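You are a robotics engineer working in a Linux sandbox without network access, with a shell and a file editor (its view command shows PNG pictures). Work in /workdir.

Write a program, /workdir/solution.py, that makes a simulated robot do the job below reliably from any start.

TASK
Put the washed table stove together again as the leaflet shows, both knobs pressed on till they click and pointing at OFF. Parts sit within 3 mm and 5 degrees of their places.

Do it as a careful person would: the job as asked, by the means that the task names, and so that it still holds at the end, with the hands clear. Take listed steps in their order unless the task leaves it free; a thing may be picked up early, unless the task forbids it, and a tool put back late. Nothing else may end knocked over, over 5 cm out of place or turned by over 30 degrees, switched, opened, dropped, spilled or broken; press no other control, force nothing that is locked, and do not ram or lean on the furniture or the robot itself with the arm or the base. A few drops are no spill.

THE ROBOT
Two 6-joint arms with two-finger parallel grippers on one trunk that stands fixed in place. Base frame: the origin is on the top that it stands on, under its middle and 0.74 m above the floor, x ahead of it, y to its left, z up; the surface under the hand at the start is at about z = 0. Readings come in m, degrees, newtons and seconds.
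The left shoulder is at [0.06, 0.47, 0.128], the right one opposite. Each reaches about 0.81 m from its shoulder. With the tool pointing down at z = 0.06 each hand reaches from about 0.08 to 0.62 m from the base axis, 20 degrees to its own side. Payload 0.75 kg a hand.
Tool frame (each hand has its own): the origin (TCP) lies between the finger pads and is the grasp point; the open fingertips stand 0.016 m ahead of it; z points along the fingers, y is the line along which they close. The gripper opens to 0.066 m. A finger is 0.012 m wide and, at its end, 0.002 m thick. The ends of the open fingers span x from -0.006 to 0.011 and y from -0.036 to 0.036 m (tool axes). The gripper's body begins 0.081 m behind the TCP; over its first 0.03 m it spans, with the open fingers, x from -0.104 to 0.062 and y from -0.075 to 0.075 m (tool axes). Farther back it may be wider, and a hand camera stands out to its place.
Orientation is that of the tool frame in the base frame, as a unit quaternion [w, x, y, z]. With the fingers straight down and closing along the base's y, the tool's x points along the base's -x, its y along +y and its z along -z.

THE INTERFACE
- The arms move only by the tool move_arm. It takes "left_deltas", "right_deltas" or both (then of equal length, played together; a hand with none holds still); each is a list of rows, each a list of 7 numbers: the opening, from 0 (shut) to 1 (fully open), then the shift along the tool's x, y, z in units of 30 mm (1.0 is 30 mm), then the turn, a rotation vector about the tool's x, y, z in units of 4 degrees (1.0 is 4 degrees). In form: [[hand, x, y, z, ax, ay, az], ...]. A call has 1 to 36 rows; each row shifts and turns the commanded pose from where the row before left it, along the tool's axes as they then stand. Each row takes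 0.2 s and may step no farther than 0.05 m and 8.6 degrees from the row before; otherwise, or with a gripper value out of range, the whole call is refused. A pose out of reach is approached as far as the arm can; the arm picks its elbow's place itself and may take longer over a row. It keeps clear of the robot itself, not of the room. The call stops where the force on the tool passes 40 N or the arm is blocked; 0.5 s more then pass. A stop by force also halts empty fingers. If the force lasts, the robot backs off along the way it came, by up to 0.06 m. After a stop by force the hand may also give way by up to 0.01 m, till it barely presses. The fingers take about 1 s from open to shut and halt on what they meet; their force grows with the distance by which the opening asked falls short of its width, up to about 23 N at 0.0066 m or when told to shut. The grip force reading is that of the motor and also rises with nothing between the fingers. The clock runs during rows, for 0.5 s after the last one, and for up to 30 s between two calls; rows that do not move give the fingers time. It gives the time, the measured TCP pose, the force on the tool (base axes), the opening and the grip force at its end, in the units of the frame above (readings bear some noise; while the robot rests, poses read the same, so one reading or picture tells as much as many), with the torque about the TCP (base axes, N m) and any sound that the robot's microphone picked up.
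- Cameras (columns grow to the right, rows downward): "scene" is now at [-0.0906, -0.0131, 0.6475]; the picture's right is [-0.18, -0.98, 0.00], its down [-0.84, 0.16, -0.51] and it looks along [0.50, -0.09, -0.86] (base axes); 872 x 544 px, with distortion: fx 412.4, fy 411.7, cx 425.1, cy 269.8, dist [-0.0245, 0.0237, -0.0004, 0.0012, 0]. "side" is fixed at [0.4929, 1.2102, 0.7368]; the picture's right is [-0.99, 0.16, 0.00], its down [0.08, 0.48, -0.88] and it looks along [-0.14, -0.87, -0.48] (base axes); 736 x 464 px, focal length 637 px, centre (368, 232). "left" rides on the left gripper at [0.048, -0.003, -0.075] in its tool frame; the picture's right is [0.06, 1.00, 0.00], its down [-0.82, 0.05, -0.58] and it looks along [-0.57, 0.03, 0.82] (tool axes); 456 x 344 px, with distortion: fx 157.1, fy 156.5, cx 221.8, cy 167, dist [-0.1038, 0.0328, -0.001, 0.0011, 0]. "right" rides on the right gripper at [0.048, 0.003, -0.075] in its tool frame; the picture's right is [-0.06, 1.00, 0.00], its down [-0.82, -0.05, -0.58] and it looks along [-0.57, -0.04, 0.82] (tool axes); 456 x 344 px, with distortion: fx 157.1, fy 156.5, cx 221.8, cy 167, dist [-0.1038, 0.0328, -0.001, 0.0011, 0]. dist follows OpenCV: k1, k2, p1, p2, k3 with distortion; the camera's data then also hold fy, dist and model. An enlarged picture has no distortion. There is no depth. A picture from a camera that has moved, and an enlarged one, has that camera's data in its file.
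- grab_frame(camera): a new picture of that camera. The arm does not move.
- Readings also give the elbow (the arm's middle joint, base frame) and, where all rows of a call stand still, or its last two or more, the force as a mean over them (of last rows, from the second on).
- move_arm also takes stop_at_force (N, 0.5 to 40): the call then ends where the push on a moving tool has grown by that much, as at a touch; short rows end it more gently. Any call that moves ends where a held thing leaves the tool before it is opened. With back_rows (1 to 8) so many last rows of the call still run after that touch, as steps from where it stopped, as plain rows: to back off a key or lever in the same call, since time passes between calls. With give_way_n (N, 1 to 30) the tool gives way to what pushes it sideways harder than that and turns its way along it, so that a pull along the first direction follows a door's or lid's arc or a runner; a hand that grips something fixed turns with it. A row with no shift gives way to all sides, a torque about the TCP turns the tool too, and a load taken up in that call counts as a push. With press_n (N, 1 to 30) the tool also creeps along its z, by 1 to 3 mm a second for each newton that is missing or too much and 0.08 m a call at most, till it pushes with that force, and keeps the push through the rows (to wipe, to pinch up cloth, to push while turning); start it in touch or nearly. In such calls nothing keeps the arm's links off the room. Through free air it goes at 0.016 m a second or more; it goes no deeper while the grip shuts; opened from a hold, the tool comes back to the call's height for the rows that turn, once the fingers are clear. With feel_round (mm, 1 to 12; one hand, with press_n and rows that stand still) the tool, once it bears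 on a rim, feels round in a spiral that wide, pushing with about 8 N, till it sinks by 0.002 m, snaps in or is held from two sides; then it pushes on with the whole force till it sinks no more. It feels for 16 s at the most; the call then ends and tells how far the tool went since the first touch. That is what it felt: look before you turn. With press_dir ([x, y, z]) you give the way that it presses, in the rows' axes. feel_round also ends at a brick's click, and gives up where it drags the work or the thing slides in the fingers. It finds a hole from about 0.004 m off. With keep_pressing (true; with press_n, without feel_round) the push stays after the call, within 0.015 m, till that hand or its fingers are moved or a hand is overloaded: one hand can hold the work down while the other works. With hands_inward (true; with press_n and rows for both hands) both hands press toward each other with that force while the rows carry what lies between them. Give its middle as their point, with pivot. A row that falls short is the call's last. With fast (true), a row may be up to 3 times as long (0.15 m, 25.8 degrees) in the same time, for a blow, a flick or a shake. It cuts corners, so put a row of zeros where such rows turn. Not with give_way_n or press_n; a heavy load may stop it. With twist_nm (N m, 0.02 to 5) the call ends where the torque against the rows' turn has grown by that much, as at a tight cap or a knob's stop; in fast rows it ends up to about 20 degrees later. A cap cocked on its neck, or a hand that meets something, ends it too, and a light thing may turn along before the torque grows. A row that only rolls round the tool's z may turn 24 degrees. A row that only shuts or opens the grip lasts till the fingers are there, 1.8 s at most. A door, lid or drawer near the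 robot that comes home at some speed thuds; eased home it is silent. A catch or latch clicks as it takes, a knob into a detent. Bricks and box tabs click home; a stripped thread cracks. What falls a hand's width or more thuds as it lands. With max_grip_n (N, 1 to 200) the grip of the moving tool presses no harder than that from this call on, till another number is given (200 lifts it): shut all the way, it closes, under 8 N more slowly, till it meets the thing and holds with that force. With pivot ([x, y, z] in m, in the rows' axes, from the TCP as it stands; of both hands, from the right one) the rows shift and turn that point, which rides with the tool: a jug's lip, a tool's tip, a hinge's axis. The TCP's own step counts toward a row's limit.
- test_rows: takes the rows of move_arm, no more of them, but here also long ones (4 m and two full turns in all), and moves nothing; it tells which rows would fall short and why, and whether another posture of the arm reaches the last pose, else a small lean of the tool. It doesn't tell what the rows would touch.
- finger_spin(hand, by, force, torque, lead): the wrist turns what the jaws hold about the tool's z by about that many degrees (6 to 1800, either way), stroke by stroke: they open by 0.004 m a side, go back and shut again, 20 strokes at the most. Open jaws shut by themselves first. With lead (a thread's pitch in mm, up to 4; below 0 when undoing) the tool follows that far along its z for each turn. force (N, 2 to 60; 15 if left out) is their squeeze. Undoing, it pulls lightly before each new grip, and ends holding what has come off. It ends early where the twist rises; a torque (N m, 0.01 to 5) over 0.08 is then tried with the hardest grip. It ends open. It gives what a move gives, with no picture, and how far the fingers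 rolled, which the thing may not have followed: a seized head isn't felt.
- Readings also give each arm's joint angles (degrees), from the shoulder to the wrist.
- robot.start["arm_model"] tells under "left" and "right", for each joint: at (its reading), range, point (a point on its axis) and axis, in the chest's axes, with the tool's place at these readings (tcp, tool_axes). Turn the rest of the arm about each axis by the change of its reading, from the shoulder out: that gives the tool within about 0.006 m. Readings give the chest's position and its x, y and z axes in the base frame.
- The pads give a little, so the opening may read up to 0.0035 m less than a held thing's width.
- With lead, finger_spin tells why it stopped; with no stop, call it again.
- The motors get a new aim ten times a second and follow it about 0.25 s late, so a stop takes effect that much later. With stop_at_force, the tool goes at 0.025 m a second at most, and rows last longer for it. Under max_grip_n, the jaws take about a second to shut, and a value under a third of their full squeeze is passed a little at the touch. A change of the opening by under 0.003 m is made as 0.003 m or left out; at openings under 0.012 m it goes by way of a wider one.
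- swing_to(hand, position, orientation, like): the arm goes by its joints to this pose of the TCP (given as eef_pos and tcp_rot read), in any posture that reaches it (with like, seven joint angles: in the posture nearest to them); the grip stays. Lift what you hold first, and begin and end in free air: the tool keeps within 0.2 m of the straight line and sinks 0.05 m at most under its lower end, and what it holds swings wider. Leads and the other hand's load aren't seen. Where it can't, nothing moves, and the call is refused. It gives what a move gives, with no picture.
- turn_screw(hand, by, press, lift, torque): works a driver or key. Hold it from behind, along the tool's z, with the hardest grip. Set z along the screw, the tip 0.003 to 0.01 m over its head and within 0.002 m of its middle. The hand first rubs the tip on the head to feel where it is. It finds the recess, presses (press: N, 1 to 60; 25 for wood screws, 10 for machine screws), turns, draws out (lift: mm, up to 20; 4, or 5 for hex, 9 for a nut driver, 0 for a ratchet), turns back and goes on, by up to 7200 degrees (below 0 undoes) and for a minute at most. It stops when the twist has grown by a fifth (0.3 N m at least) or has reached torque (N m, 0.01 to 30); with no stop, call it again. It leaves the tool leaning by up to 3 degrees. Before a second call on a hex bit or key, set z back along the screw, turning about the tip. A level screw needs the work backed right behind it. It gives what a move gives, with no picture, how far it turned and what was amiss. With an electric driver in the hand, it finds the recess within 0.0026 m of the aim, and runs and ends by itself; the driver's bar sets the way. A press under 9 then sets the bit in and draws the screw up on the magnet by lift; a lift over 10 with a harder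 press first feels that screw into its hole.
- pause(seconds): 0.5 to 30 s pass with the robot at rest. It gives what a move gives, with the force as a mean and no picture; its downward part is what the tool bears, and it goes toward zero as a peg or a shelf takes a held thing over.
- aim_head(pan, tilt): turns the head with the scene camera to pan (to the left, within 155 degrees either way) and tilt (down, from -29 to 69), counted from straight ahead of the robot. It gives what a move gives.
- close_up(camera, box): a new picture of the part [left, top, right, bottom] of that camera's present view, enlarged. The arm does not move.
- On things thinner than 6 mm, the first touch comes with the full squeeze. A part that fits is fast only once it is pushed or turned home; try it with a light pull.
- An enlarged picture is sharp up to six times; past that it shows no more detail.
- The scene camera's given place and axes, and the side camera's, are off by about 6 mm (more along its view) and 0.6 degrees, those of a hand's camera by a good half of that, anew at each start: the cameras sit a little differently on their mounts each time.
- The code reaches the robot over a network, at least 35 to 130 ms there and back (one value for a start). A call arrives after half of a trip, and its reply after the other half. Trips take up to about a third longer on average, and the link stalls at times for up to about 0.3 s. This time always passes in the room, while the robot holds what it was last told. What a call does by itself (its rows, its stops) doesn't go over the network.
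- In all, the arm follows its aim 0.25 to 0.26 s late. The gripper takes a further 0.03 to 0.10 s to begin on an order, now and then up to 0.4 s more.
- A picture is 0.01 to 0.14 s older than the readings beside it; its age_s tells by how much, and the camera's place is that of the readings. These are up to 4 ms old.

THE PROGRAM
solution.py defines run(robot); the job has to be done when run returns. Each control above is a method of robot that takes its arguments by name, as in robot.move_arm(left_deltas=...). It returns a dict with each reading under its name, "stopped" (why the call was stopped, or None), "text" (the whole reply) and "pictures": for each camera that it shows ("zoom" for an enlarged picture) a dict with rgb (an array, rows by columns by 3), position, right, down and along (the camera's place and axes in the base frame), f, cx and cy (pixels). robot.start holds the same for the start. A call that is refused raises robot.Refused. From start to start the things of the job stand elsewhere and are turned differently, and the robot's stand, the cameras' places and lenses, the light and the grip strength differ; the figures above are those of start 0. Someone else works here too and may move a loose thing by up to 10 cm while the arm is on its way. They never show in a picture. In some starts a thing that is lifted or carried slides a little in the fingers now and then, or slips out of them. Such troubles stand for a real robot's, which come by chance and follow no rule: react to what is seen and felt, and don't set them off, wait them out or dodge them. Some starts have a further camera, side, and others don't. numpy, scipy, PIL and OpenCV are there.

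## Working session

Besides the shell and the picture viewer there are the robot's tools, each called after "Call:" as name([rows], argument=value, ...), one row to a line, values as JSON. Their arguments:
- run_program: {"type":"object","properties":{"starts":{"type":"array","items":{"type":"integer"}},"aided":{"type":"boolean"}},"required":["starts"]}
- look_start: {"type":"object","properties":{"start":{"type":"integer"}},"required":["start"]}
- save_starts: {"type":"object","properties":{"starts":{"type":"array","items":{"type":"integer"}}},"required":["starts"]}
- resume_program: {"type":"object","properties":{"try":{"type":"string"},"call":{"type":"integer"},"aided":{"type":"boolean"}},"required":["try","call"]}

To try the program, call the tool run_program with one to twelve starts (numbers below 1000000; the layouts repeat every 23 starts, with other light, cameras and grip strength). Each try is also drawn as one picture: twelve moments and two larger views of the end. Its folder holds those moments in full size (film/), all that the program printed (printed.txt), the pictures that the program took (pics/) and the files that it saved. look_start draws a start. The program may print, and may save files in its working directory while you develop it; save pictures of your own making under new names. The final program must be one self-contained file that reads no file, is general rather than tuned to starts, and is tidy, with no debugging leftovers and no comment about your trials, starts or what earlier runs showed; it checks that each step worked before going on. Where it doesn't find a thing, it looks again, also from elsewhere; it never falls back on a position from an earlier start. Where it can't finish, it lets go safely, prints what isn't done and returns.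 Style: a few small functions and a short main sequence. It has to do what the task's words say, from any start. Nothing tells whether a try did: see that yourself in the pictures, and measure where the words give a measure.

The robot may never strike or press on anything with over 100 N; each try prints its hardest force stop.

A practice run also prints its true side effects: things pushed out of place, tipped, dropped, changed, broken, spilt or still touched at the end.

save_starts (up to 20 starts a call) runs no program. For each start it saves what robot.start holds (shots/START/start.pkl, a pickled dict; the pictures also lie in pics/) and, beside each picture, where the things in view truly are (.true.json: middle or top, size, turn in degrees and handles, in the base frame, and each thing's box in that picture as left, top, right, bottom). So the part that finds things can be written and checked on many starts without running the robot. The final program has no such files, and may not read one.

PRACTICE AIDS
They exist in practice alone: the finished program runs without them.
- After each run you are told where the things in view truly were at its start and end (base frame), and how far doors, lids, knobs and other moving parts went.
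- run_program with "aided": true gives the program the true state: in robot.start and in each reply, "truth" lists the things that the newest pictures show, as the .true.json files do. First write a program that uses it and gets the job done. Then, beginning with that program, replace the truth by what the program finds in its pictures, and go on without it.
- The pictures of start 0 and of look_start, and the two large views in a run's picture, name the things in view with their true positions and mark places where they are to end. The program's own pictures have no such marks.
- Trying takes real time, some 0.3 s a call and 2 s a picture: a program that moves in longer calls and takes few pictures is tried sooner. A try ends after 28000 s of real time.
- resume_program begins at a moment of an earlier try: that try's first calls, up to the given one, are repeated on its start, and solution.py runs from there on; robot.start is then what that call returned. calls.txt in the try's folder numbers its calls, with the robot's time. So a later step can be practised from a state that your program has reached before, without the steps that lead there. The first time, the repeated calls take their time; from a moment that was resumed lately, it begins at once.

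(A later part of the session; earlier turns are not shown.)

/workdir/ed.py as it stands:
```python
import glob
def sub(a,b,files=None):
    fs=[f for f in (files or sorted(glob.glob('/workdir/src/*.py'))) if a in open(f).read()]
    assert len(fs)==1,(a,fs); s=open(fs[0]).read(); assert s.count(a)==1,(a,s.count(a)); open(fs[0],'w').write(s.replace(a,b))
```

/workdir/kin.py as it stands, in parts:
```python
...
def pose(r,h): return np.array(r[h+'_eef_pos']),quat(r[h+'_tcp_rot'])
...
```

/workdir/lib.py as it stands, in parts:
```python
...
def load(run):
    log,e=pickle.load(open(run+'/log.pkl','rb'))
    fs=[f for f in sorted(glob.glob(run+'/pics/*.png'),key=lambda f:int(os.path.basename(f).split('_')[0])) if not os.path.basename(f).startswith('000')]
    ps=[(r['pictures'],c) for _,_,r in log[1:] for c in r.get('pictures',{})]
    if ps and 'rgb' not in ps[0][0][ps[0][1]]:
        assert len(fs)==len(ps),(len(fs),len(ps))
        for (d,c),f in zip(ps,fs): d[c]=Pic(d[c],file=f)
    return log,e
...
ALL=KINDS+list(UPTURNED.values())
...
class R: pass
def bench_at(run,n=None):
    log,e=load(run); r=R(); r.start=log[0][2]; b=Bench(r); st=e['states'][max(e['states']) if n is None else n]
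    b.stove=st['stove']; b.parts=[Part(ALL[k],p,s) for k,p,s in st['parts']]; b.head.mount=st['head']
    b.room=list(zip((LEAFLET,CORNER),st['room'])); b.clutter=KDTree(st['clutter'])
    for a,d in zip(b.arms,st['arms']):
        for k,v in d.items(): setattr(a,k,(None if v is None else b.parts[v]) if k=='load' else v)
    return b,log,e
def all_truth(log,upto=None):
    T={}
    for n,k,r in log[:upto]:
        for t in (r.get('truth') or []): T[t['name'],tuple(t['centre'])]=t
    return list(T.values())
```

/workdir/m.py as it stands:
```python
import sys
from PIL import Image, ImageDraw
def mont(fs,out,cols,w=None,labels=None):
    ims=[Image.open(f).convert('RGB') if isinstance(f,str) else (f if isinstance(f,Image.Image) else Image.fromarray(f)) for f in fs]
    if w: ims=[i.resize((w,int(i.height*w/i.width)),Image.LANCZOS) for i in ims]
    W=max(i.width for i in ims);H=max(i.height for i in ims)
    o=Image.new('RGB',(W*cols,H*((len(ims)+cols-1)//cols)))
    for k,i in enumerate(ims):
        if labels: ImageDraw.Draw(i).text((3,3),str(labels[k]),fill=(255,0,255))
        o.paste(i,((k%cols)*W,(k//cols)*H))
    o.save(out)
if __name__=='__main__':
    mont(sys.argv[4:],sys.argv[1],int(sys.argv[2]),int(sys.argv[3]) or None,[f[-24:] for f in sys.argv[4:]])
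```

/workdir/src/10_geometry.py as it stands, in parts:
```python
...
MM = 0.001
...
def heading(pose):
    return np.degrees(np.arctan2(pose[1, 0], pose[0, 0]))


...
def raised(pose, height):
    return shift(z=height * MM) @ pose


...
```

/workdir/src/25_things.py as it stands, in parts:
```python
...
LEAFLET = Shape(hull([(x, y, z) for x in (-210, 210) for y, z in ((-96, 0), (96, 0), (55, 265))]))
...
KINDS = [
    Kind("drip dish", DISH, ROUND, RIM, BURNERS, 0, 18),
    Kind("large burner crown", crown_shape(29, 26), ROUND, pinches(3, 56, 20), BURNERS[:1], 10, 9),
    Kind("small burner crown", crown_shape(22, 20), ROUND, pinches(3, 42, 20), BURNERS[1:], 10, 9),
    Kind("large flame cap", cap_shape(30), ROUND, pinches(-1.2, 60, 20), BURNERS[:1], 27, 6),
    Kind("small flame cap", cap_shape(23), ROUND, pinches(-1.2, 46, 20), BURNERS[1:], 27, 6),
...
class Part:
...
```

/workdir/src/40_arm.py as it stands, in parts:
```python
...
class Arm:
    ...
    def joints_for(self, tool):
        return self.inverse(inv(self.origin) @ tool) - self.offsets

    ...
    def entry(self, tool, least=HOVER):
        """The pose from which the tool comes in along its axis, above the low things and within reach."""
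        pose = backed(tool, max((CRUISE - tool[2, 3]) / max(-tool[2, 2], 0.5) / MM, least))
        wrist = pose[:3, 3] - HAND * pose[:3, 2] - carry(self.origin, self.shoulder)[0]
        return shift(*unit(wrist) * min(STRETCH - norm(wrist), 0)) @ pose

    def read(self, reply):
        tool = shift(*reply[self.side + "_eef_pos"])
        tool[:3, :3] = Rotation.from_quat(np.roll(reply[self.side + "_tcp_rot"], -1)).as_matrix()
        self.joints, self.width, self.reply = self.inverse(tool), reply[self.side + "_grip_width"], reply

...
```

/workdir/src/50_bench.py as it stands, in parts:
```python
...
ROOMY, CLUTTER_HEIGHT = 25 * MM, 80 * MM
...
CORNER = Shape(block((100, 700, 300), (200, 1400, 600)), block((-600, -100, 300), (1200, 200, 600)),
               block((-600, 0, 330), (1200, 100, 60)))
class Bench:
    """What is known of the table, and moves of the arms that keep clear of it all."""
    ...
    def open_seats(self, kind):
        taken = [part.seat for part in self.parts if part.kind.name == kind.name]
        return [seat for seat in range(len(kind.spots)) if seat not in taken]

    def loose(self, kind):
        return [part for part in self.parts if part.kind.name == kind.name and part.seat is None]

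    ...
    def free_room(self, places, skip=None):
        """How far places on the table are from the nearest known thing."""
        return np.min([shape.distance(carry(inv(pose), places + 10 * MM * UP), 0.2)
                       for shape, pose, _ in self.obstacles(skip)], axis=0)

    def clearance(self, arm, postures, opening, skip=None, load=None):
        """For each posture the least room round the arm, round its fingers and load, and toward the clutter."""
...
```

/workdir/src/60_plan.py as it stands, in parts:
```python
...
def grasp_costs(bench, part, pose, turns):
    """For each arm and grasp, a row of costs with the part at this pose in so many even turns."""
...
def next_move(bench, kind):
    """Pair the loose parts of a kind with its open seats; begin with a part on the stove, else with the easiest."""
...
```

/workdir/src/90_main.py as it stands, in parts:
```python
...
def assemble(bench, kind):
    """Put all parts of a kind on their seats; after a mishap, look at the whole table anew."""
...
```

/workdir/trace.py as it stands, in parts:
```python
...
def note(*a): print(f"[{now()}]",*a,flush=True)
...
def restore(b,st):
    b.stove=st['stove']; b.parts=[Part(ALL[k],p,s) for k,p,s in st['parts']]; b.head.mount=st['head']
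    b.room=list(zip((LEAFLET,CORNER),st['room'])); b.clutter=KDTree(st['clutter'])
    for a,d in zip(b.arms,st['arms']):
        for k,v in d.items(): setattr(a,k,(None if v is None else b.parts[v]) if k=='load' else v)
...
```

View /workdir/v/b.png

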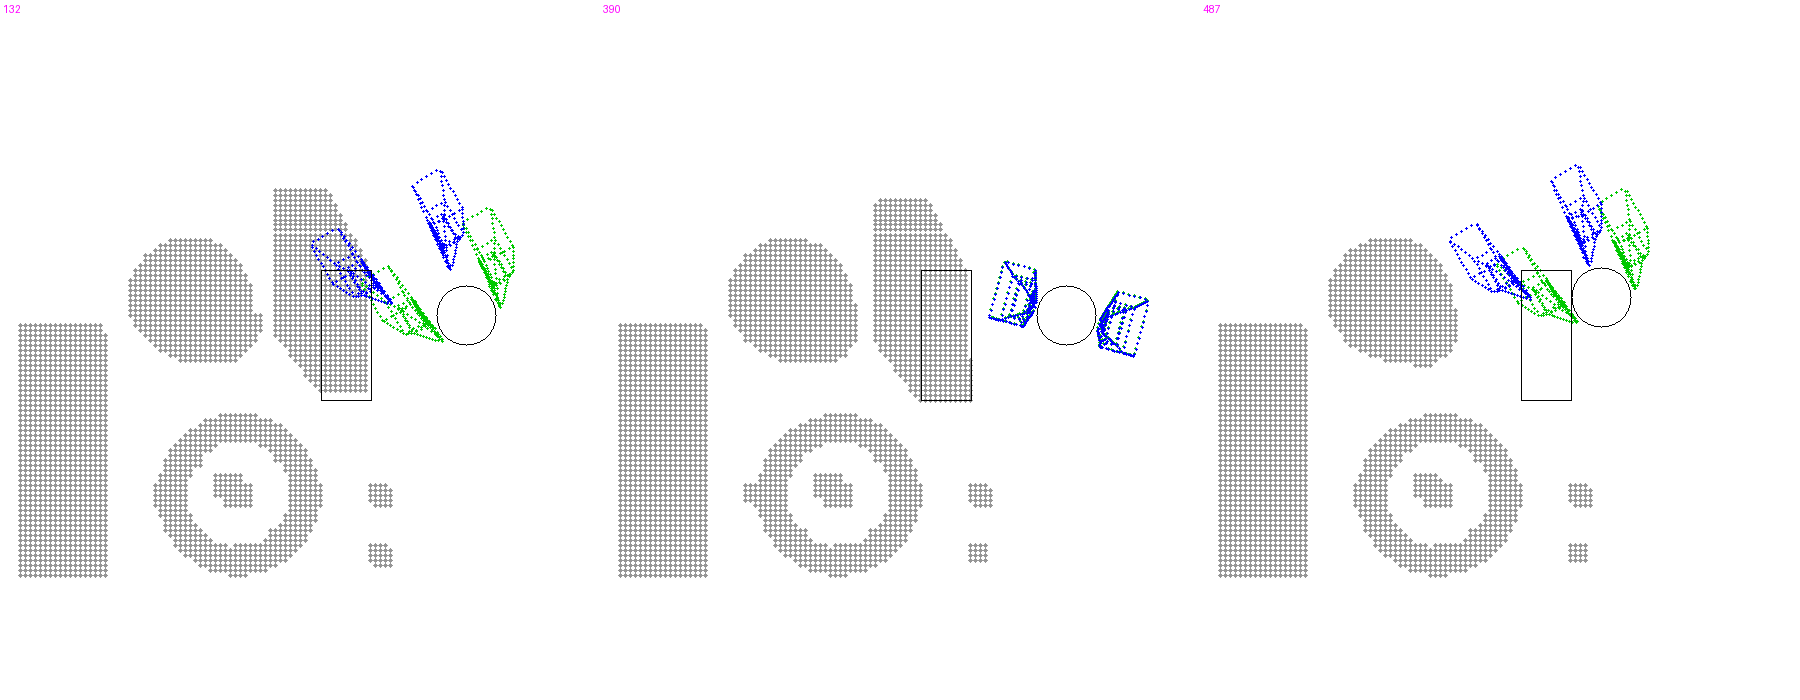

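```bash
cd /workdir && ls runs | sed 's/_start.*//' | uniq -c | tr '\n' ' '; echo; for d in runs/*; do f=$d/printed.txt; [ -f $f ] || continue; if grep -q "held thing left" $f; then echo "## $d $(grep -c '!!.*held thing left' $f) :: $(grep -v '^$' $f | grep -E '====|!!.*held thing left' | grep -B1 'held thing left' | grep '====' | sed 's/cost.*//; s/.*==== //' | tr '\n' ';') $(grep -E 'Stopped|together|DONE|dev cap' $f | head -1 | cut -c1-120)"; fi; done
```

```text
      1 002       1 003       2 004       1 005       1 006       2 007       1 008       1 009       1 010      12 011       8 012       2 013       6 014       4 015      12 016       1 017      12 018       8 019      12 020       6 021      12 022      12 023       8 024      12 025      12 026 
## runs/015_start31 1 :: drip dish left ; The stove is put together.
## runs/016_start35 1 :: large flame cap left ; Stopped: the large flame cap could not be put on. Not put on: large flame cap, small flame cap, pan stand, knob bezel, s
## runs/016_start36 1 :: large flame cap left ; Stopped: the large flame cap could not be put on. Not put on: small flame cap, pan stand, knob bezel, stove knob
## runs/016_start38 1 :: small flame cap right ; Stopped: the small flame cap could not be put on. Not put on: small flame cap, pan stand, knob bezel, stove knob
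## runs/016_start39 1 :: large flame cap left ; Stopped: the small flame cap could not be put on. Not put on: small flame cap, pan stand, knob bezel, stove knob
## runs/018_start34 2 :: large burner crown left ;pan stand right ; The stove is put together.
## runs/018_start37 3 :: drip dish right ;drip dish left ;drip dish right ; The stove is put together.
## runs/018_start49 1 :: drip dish right ; The stove is put together.
## runs/019_start56 1 ::  
## runs/020_start60 1 :: small burner crown right ;     if len(s.log)>1000: raise RuntimeError('dev cap on calls')
## runs/020_start65 1 :: pan stand left ; Stopped: the knob bezel could not be put on. Not put on: knob bezel, stove knob
## runs/022_start60 3 :: drip dish left ;large flame cap left ;pan stand right ; The stove is put together.
## runs/023_start97 1 :: large flame cap left ; [1258] DONE
## runs/023_start98 2 :: drip dish right ;drip dish right ; 
## runs/023_start99 1 :: drip dish left ; 
## runs/024_start104 1 :: drip dish right ; [1279] DONE
## runs/025_start123 0 ::  The stove is put together.
## runs/026_start129 1 :: large flame cap left ;     if len(s.log)>1400: raise RuntimeError('dev cap on calls')
## runs/026_start131 1 :: large flame cap left ; [948] DONE
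## runs/026_start134 2 :: drip dish left ;large burner crown left ; [1013] DONE
```

```bash
cd /workdir && cat > a84.py <<'E'
exec(open('/workdir/lib.py').read())
names={k.name for k in KINDS}|{'table stove','leaflet'}
seen=set()
for run in sorted(glob.glob('runs/02[0-6]_start*'),reverse=True):
    if not os.path.exists(run+'/log.pkl'): continue
    log,e=pickle.load(open(run+'/log.pkl','rb'))
    if not e.get('states'): continue
    s=int(run.split('start')[1]); 
    if '021' in run or '019' in run: continue
    T=[t for t in all_truth(log,min(e['states'])) if t['name'] not in names]
    parts=[t for t in all_truth(log,min(e['states'])) if t['name'] in names and t['name'] not in ('leaflet','table stove')]
    if not T: continue
    out=[]
    for n,st in e['states'].items():
        tree=KDTree(st['clutter'])
        for t in T:
            c=np.array(t['centre'])
            d=min(norm(np.array(p['centre'])[:2]-c[:2]) for p in parts)
            if c[1]<0.72 and c[2]>0 and tree.query(c[:2])[0]>0.04 and d<0.3: out.append((n,t['name'],tuple(c[:2]),t['size'][2],round(d,2)))
    first=min(e['states']); names_out=sorted({(o[1],o[2],o[3],o[4],min(p[0] for p in out if p[1:3]==o[1:3])==first) for o in out})
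    print(run[5:],s%23,[(a,[float(x) for x in b],c,float(d),'FIRST' if f else 'later') for a,b,c,d,f in names_out])
E
python3 a84.py 2>&1 | cut -c1-330
```

```text
026_start137 22 []
026_start134 19 []
026_start133 18 []
026_start132 17 [('thumb nut', [0.189, 0.515], 0.017, 0.13, 'FIRST')]
026_start131 16 []
026_start130 15 []
026_start129 14 [('lamp lens', [0.469, 0.405], 0.076, 0.12, 'later')]
026_start128 13 []
026_start127 12 []
026_start126 11 [('thumb nut', [0.239, 0.465], 0.017, 0.13, 'later')]
026_start125 10 [('thumb nut', [0.299, 0.465], 0.017, 0.08, 'FIRST')]
026_start124 9 []
024_start111 19 []
024_start110 18 [('thumb nut', [0.239, 0.465], 0.017, 0.13, 'FIRST'), ('thumb nut', [0.299, 0.465], 0.017, 0.08, 'FIRST')]
024_start109 17 []
024_start108 16 [('thumb nut', [0.299, 0.465], 0.017, 0.14, 'FIRST')]
024_start107 15 []
024_start106 14 [('thumb nut', [0.299, 0.365], 0.017, 0.11, 'later')]
024_start105 13 []
024_start104 12 []
023_start99 7 [('thumb nut', [0.189, 0.465], 0.017, 0.09, 'FIRST'), ('thumb nut', [0.249, 0.465], 0.017, 0.1, 'FIRST')]
023_start98 6 []
023_start97 5 []
023_start96 4 []
023_start95 3 []
023_start94 2 []
023_start93 1 []
023_start92 0 []
023_start103 11 []
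023_start102 10 []
023_start101 9 []
023_start100 8 []
022_start88 19 []
022_start87 18 []
022_start86 17 []
022_start85 16 []
022_start84 15 []
022_start83 14 []
022_start82 13 []
022_start81 12 []
022_start80 11 []
022_start79 10 []
022_start65 19 []
022_start60 14 []
020_start72 3 []
020_start71 2 []
020_start70 1 []
020_start69 0 []
020_start65 19 []
020_start64 18 [('thumb nut', [0.299, 0.465], 0.017, 0.08, 'FIRST')]
020_start63 17 [('thumb nut', [0.189, 0.515], 0.017, 0.13, 'FIRST'), ('thumb nut', [0.249, 0.515], 0.017, 0.14, 'FIRST')]
020_start62 16 [('thumb nut', [0.299, 0.465], 0.017, 0.14, 'FIRST')]
020_start61 15 []
020_start60 14 []
020_start59 13 []
020_start58 12 []
```

```bash
cd /workdir && python3 - <<'E'
from ed import sub
sub('''    patches = label(binary_opening(other, np.ones((4, 4))))[0].ravel()
    known = patches[bench.free_room(places) < 0.01]
    bench.clutter = KDTree(places[(patches > 0) & ~np.isin(patches, known), :2])
''','''    patches, room = label(binary_opening(other, np.ones((4, 4))))[0].ravel(), bench.free_room(places)
    apart = ~np.isin(patches, patches[room < 0.01])
    mapped = (bench.clutter.query(places[:, :2])[0] < MM) & (room > 0.005)
    bench.clutter = KDTree(places[(patches > 0) & (apart | mapped), :2])
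''')
sub('''    """Find the walls where the colour of wood ends, and other people's things where it is broken."""''',
'''    """Find the walls where the colour of wood ends, and other people's things where it is broken.

    Such a thing stands apart from all known ones, or did so when it was first mapped.
    """''')
sub('''            tight = np.maximum(1 - room / ROOMY, 0) ** 2 @ [6, 3, 3] + np.where(room[..., :2].min(2) > 0, 0, np.inf)
''','''            tight = np.maximum(1 - room / ROOMY, 0) ** 2 @ [6, 3, 3] + 20 * (room[..., 2] < 5 * MM)
            tight[room[..., :2].min(2) <= 0] = np.inf
''')
E
cat > a85.py <<'E'
exec(open('/workdir/lib.py').read())
from multiprocessing import Pool
def job(run):
    log,e=load(run); out=[]
    for n in e['states']:
        b,_,_=bench_at(run,n) if False else (None,None,None)
    r=R(); r.start=log[0][2]; b=Bench(r)
    for n,st in e['states'].items():
        b.stove=st['stove']; b.parts=[Part(ALL[k],p,s) for k,p,s in st['parts']]; b.room=list(zip((LEAFLET,CORNER),st['room'])); b.clutter=KDTree(st['clutter'])
        for a,d in zip(b.arms,st['arms']):
            for k,v in d.items(): setattr(a,k,None if k=='load' else v)
        kind=next((k for k in KINDS if b.open_seats(k)),None)
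        if kind is None or not b.loose(kind): continue
        if min(b.clutter.query(p.pose[:2,3])[0] for p in b.loose(kind))>0.13: continue
        try: m=next_move(b,kind)
        except Trouble: continue
        tool=m.part.pose@m.take; rows=[tool,raised(tool,kind.lead+20),m.arm.entry(tool)]
        c=b.clearance(m.arm,[m.arm.joints_for(t) for t in rows],m.grasp.opening,m.part)[:,2].min()*1000
        if c<20 or m.cost>12: out.append(f'{run[5:]} {n} {kind.name} cost {m.cost:.1f} grasp {kind.grasps.index(m.grasp)} seat {m.seat} clutter {c:.0f}')
    return out
runs=sorted(glob.glob('runs/023_start*')+glob.glob('runs/026_start*'))
with Pool(6) as p:
    for o in p.map(job,runs): print(*o,sep='\n',end='\n' if o else '')
E
nproc; time OMP_NUM_THREADS=1 python3 a85.py
```

```text
2
023_start95 442 large burner crown cost 1.1 grasp 0 seat 0 clutter 16
026_start127 596 knob bezel cost 2.2 grasp 0 seat 0 clutter 19
026_start133 312 large burner crown cost 1.4 grasp 1 seat 0 clutter 12
real	0m22.296s
user	0m34.507s
sys	0m0.887s
```

```bash
cd /workdir && cat > a86.py <<'E'
exec(open('/workdir/lib.py').read())
b,log,e=bench_at('runs/026_start129',487)
c=e['states'][390]['clutter']; c=c[b.free_room(np.pad(c,((0,0),(0,1))))>0.005]; b.clutter=KDTree(c)
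kind=KINDS[3]; part=b.loose(kind)[0]
m=next_move(b,kind); tool=part.pose@m.take
rows=[tool,raised(tool,26),m.arm.entry(tool)]
print(m.cost,kind.grasps.index(m.grasp),m.seat,heading(tool),b.clearance(m.arm,[m.arm.joints_for(t) for t in rows],0.066,part)*1000)
print(grasp_costs(b,part,part.pose,24)[:8])
E
python3 a86.py; cat build.sh; ls t*.py; cat t12.py | head -30; grep -l restore t*.py
```

```text
5.169362881077131 7 0 120.02427757680778 [[  6.5   5.0  10.9]
 [ 19.2  31.0  10.9]
 [ 21.6  70.0  67.9]]
[[ 15.9  16.0  16.0  16.1  16.1  16.0   9.2   9.4  16.7  17.0  17.1   inf  17.1  17.0  16.8  16.6  16.4  16.0   8.6   8.5  15.9  16.0  16.0  15.9]
 [ 16.1  16.2  16.3  16.4  16.4   9.1   1.6   1.8   9.7  17.1  17.3   inf  17.4  17.2  17.2  17.9  17.8  17.8  17.5  17.4  17.3  17.2  17.1  16.3]
 [ 17.7  18.1  18.1  17.7   3.6   2.7   2.5   2.7   3.5  18.0  18.3   inf   inf  19.0  19.4  19.6  19.6  19.6  19.6  19.6  19.5  19.2  18.8  18.2]
 [  inf  21.7  20.4  19.5   4.9   4.2   4.0   4.4   4.9   inf   inf   inf   inf   inf  22.0  22.7  22.5  22.5  22.7  22.9  23.2  23.3   inf   inf]
 [  inf  26.8  23.7  22.4   8.5   7.9   7.4   inf   inf   inf   inf   inf   inf   inf   inf   inf  25.3  25.2  25.5  25.9  26.9  28.2   inf   inf]
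 [ 16.1  16.1  17.5  17.7  17.8  18.0  17.9  18.2  18.2  18.4  18.6   inf  17.2  17.0  16.8  16.7   9.4   1.8   1.1   1.1   1.5  16.0  16.1  16.1]
 [ 18.0  18.1  19.2  23.5  23.9  22.3  22.5  23.1  22.2  22.7  21.1   inf  18.9  18.8  18.2  17.6   inf   inf   3.2   2.8   2.8  16.7  17.1  16.9]
 [  inf   inf  21.7  25.9  27.5  24.2  29.2  29.8  23.3  24.0   inf   inf   inf  21.8  20.5   inf   inf   inf   inf   inf   5.2   inf   inf   inf]]
#!/bin/bash
# build.sh [test main]  -> solution.py
cd /workdir; cat src/[0-9]*.py "$@" > solution.py; python3 -m py_compile solution.py
t1.py
t10.py
t11.py
t12.py
t13.py
t2.py
t3.py
t4.py
t5.py
t6.py
t7.py
t8.py
t9.py
trace.py
_seat=seat; DROPS=dict(rng=None,done=set(),fails=0)
def seat(bench,move):
    arm,part=move.arm,move.part; rng=DROPS['rng']
    if 'cap' not in part.kind.name or DROPS['done']:
        DROPS['fails']=0; return _seat(bench,move)
    stand=min(bench.loose(KINDS[5]),key=lambda s:gap(s.pose,part.pose))
    place=shift(*stand.pose[:2,3]+rng.uniform(-.06,.06,2),0.085)
    try: goal=easiest(bench,arm,[place],ROUND); bench.travel(arm,goal@inv(arm.hold))
    except Trouble as x: note('test skip',x); return _seat(bench,move)
    DROPS['done'].add(1); P=arm.tool@arm.hold
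    arm.grip(OPEN); arm.retreat(raised(arm.tool,20)); part.pose=P; arm.load=None
    withdraw(bench); bench.head.look(patch(P[:2,3],(0.4,0.4),40))
    note('DROP',part.kind.name,np.round(P[:3,3]*1000),'->',[(t['centre'],t['tilt']) for t in ROB[0].truth if t['name']==part.kind.name])
    raise Trouble('test drop')
_sv=survey
def survey(b):
    DROPS['fails']+=1
    if DROPS['fails']>4: raise RuntimeError('GIVE UP')
    _sv(b)
_tip=tip_over
def tip_over(bench,arm):
    part=arm.load; _tip(bench,arm); P=arm.tool; bench.park(arm); bench.head.look(patch(P[:2,3],(0.4,0.4),40))
    note('TIPPED',TIP,part.kind.name,np.round(P[:2,3]*1000),[(t['centre'],t['tilt']) for t in ROB[0].truth if t['name']==part.kind.name])
def main(robot):
    bench=Bench(robot); withdraw(bench); calibrate_head(bench); survey(bench)
    for arm in bench.arms: calibrate(bench,arm)
    rng=DROPS['rng']=np.random.default_rng(int(abs(bench.stove[0,3])*1e7))
    assemble(bench,KINDS[0])
    for kind in KINDS[1:3]:
        part=bench.loose(kind)[0]
trace.py
```

```bash
cd /workdir && cat > a87.py <<'E'
exec(open('/workdir/lib.py').read())
import base64
log,e=load('runs/026_start129')
blob=base64.b64encode(pickle.dumps(e['states'][390])).decode()
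open('t14.py','w').write(f'''
import base64
STATE=pickle.loads(base64.b64decode("{blob}"))
def main(robot):
    pics={{c:robot.grab_frame(camera=c)['pictures'][c] for c in ('scene','left','right')}}
    robot.start=dict(robot.pause(seconds=0.5),pictures=pics)
    bench=Bench(robot); restore(bench,STATE)
    arm=bench.arms[0]; arm.command=arm.joints; arm.opening=0.0
    bench.latest=bench.loose(KINDS[3])[0]; bench.parts.remove(bench.latest)
    assemble(bench,KINDS[3]); note('DONE')
''')
E
python3 a87.py; ./build.sh rec.py trace.py t14.py; sed -n '400,404p' runs/026_start129/calls.txt
```

```text
400 679.0 s move_arm
401 679.2 s close_up
402 682.8 s move_arm
403 684.2 s move_arm
404 686.7 s move_arm
```

Call:
resume_program(try="026_start129", call=402, aided=true)

```text
start 129: the program ran to its end; ended at 1045 s after 225 calls; force stops 0; side effects: none; picture: runs/027_start129/film.png
truly, at the start (base frame, m): table stove middle [0.286, -0.171, 0.04], turned 171.0 degrees; drip dish middle [0.248, 0.126, 0.007], turned -125.0 degrees; large burner crown middle [0.353, 0.265, 0.011], turned -96.0 degrees; large flame cap middle [0.484, 0.283, 0.005], turned -99.0 degrees; pan stand middle [0.459, 0.144, 0.025], turned -91.0 degrees; knob bezel middle [0.224, 0.281, 0.004], turned -160.0 degrees; drip dish middle [0.179, -0.614, 0.007], turned -53.0 degrees; small burner crown middle [0.245, -0.446, 0.011], turned -148.0 degrees; small flame cap middle [0.574, -0.488, 0.005], turned -150.0 degrees; pan stand middle [0.375, -0.537, 0.025], turned 102.0 degrees; knob bezel middle [0.413, -0.662, 0.004], turned 86.0 degrees; stove knob middle [0.66, 0.099, 0.014], turned -129.0 degrees; stove knob middle [0.5, -0.71, 0.014], turned -53.0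 degrees; lamp lens middle [0.469, 0.405, 0.038], turned -90.0 degrees; fan guard middle [0.304, 0.51, 0.011], turned -90.0 degrees; carbon cartridge middle [0.484, 0.545, 0.02], turned -90.0 degrees
truly, at the end (base frame, m): table stove middle [0.286, -0.171, 0.04], turned 171.0 degrees; drip dish middle [0.19, -0.186, 0.067], turned -13.0 degrees; large burner crown middle [0.373, -0.215, 0.081], turned -180.0 degrees; large flame cap middle [0.373, -0.216, 0.092], turned 30.0 degrees; pan stand middle [0.459, 0.144, 0.025], turned -91.0 degrees; knob bezel middle [0.224, 0.281, 0.004], turned -160.0 degrees; drip dish middle [0.374, -0.215, 0.067], turned 24.0 degrees; small burner crown middle [0.189, -0.184, 0.081], turned -113.0 degrees; small flame cap middle [0.574, -0.488, 0.005], turned -150.0 degrees; pan stand middle [0.375, -0.537, 0.025], turned 102.0 degrees; knob bezel middle [0.413, -0.662, 0.004], turned 86.0 degrees; stove knob middle [0.66, 0.099, 0.014], turned -129.0 degrees; stove knob middle [0.5, -0.71, 0.014], turned -53.0 degrees; lamp lens middle [0.459, 0.404, 0.038], turned -89.0 degrees; thumb nut middle [0.299, 0.365, 0.009], turned -90.0 degrees; thumb nut middle [0.239, 0.365, 0.009], turned -90.0 degrees
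```

```bash
cd /workdir; grep -v '^$' runs/027_start129/printed.txt | grep -E '====|Looking|!!|FAILED|blocked|Stopped|SURVEY|TIPPED|FLIPPED|END|rest|DONE' | cut -c1-200; ./build.sh rec.py trace.py; cat chk.py | head -40
```

```text
[89] SURVEY missing [] corner [ 775.0 -790.0] cpu 50
[89] ==== large flame cap^ left cost 5.2 grasp 7 seat 0 from [ 503.0  349.0    0.0] cpu 0.5
Looking again: the large flame cap had to be tipped over.
[197] SURVEY missing [] corner [ 775.0 -790.0] cpu 49
[197] ==== large flame cap right cost 4.0 grasp 2 seat 0 from [  90.0  215.0    1.0] cpu 0.5
[223]   rest large flame cap 0.68*/0.67/0.72 [ 0.6  0.2 -0.0  0.8 -0.1 -0.0] at [ 373 -218   87] err [ 0.1 -1.6  0.1] tilt 1.0/0 
[225] DONE
[225] END real 521 cpu 105
import numpy as np,sys
# per line: start, stove x y yaw; then dish,Lcrown,Lcap,stand(+yaw),bezel,dish,Scrown,Scap,stand(+yaw),bezel,knob(+yaw),knob(+yaw) in mm
B=[(-93,29.5),(93,29.5)];S=[(-93,-98.5),(93,-98.5)]
for l in open(sys.argv[1]):
    g=[list(map(float,x.split())) for x in l.split(';')]; s,x,y,a=g[0]; R=np.array([[np.cos(np.radians(a)),-np.sin(np.radians(a))],[np.sin(np.radians(a)),np.cos(np.radians(a))]])
    seats=[B,B[:1],B[:1],B,S,B,B[1:],B[1:],B,S,S,S]; E=[];Y=[];used=[]
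    for k,(p,c) in enumerate(zip(g[1:],seats)):
        d=[np.linalg.norm(R@q+(x,y)-p[:2]) for q in np.array(c)]; E.append(min(d)); used.append(int(np.argmin(d)))
        if len(p)>2: per=90 if k<10 else 360; Y.append(abs((p[2]-a+per/2)%per-per/2))
    print(int(s),'max mm %.1f'%max(E),'max deg',max(Y),'both seats',all(used[i]!=used[j] for i,j in((0,5),(3,8),(4,9),(10,11))))
```

```bash
cd /workdir && ./build.sh && cp solution.py final_v2.py && cp -r src src_old8 && diff final_v1.py final_v2.py; awk 'length>120' solution.py | wc -l
```

```text
825c825,826
<             tight = np.maximum(1 - room / ROOMY, 0) ** 2 @ [6, 3, 3] + np.where(room[..., :2].min(2) > 0, 0, np.inf)
---
>             tight = np.maximum(1 - room / ROOMY, 0) ** 2 @ [6, 3, 3] + 20 * (room[..., 2] < 5 * MM)
>             tight[room[..., :2].min(2) <= 0] = np.inf
1248c1249,1252
<     """Find the walls where the colour of wood ends, and other people's things where it is broken."""
---
>     """Find the walls where the colour of wood ends, and other people's things where it is broken.
> 
>     Such a thing stands apart from all known ones, or did so when it was first mapped.
>     """
1260,1262c1264,1267
<     patches = label(binary_opening(other, np.ones((4, 4))))[0].ravel()
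<     known = patches[bench.free_room(places) < 0.01]
<     bench.clutter = KDTree(places[(patches > 0) & ~np.isin(patches, known), :2])
---
>     patches, room = label(binary_opening(other, np.ones((4, 4))))[0].ravel(), bench.free_room(places)
>     apart = ~np.isin(patches, patches[room < 0.01])
>     mapped = (bench.clutter.query(places[:, :2])[0] < MM) & (room > 0.005)
>     bench.clutter = KDTree(places[(patches > 0) & (apart | mapped), :2])
0
```

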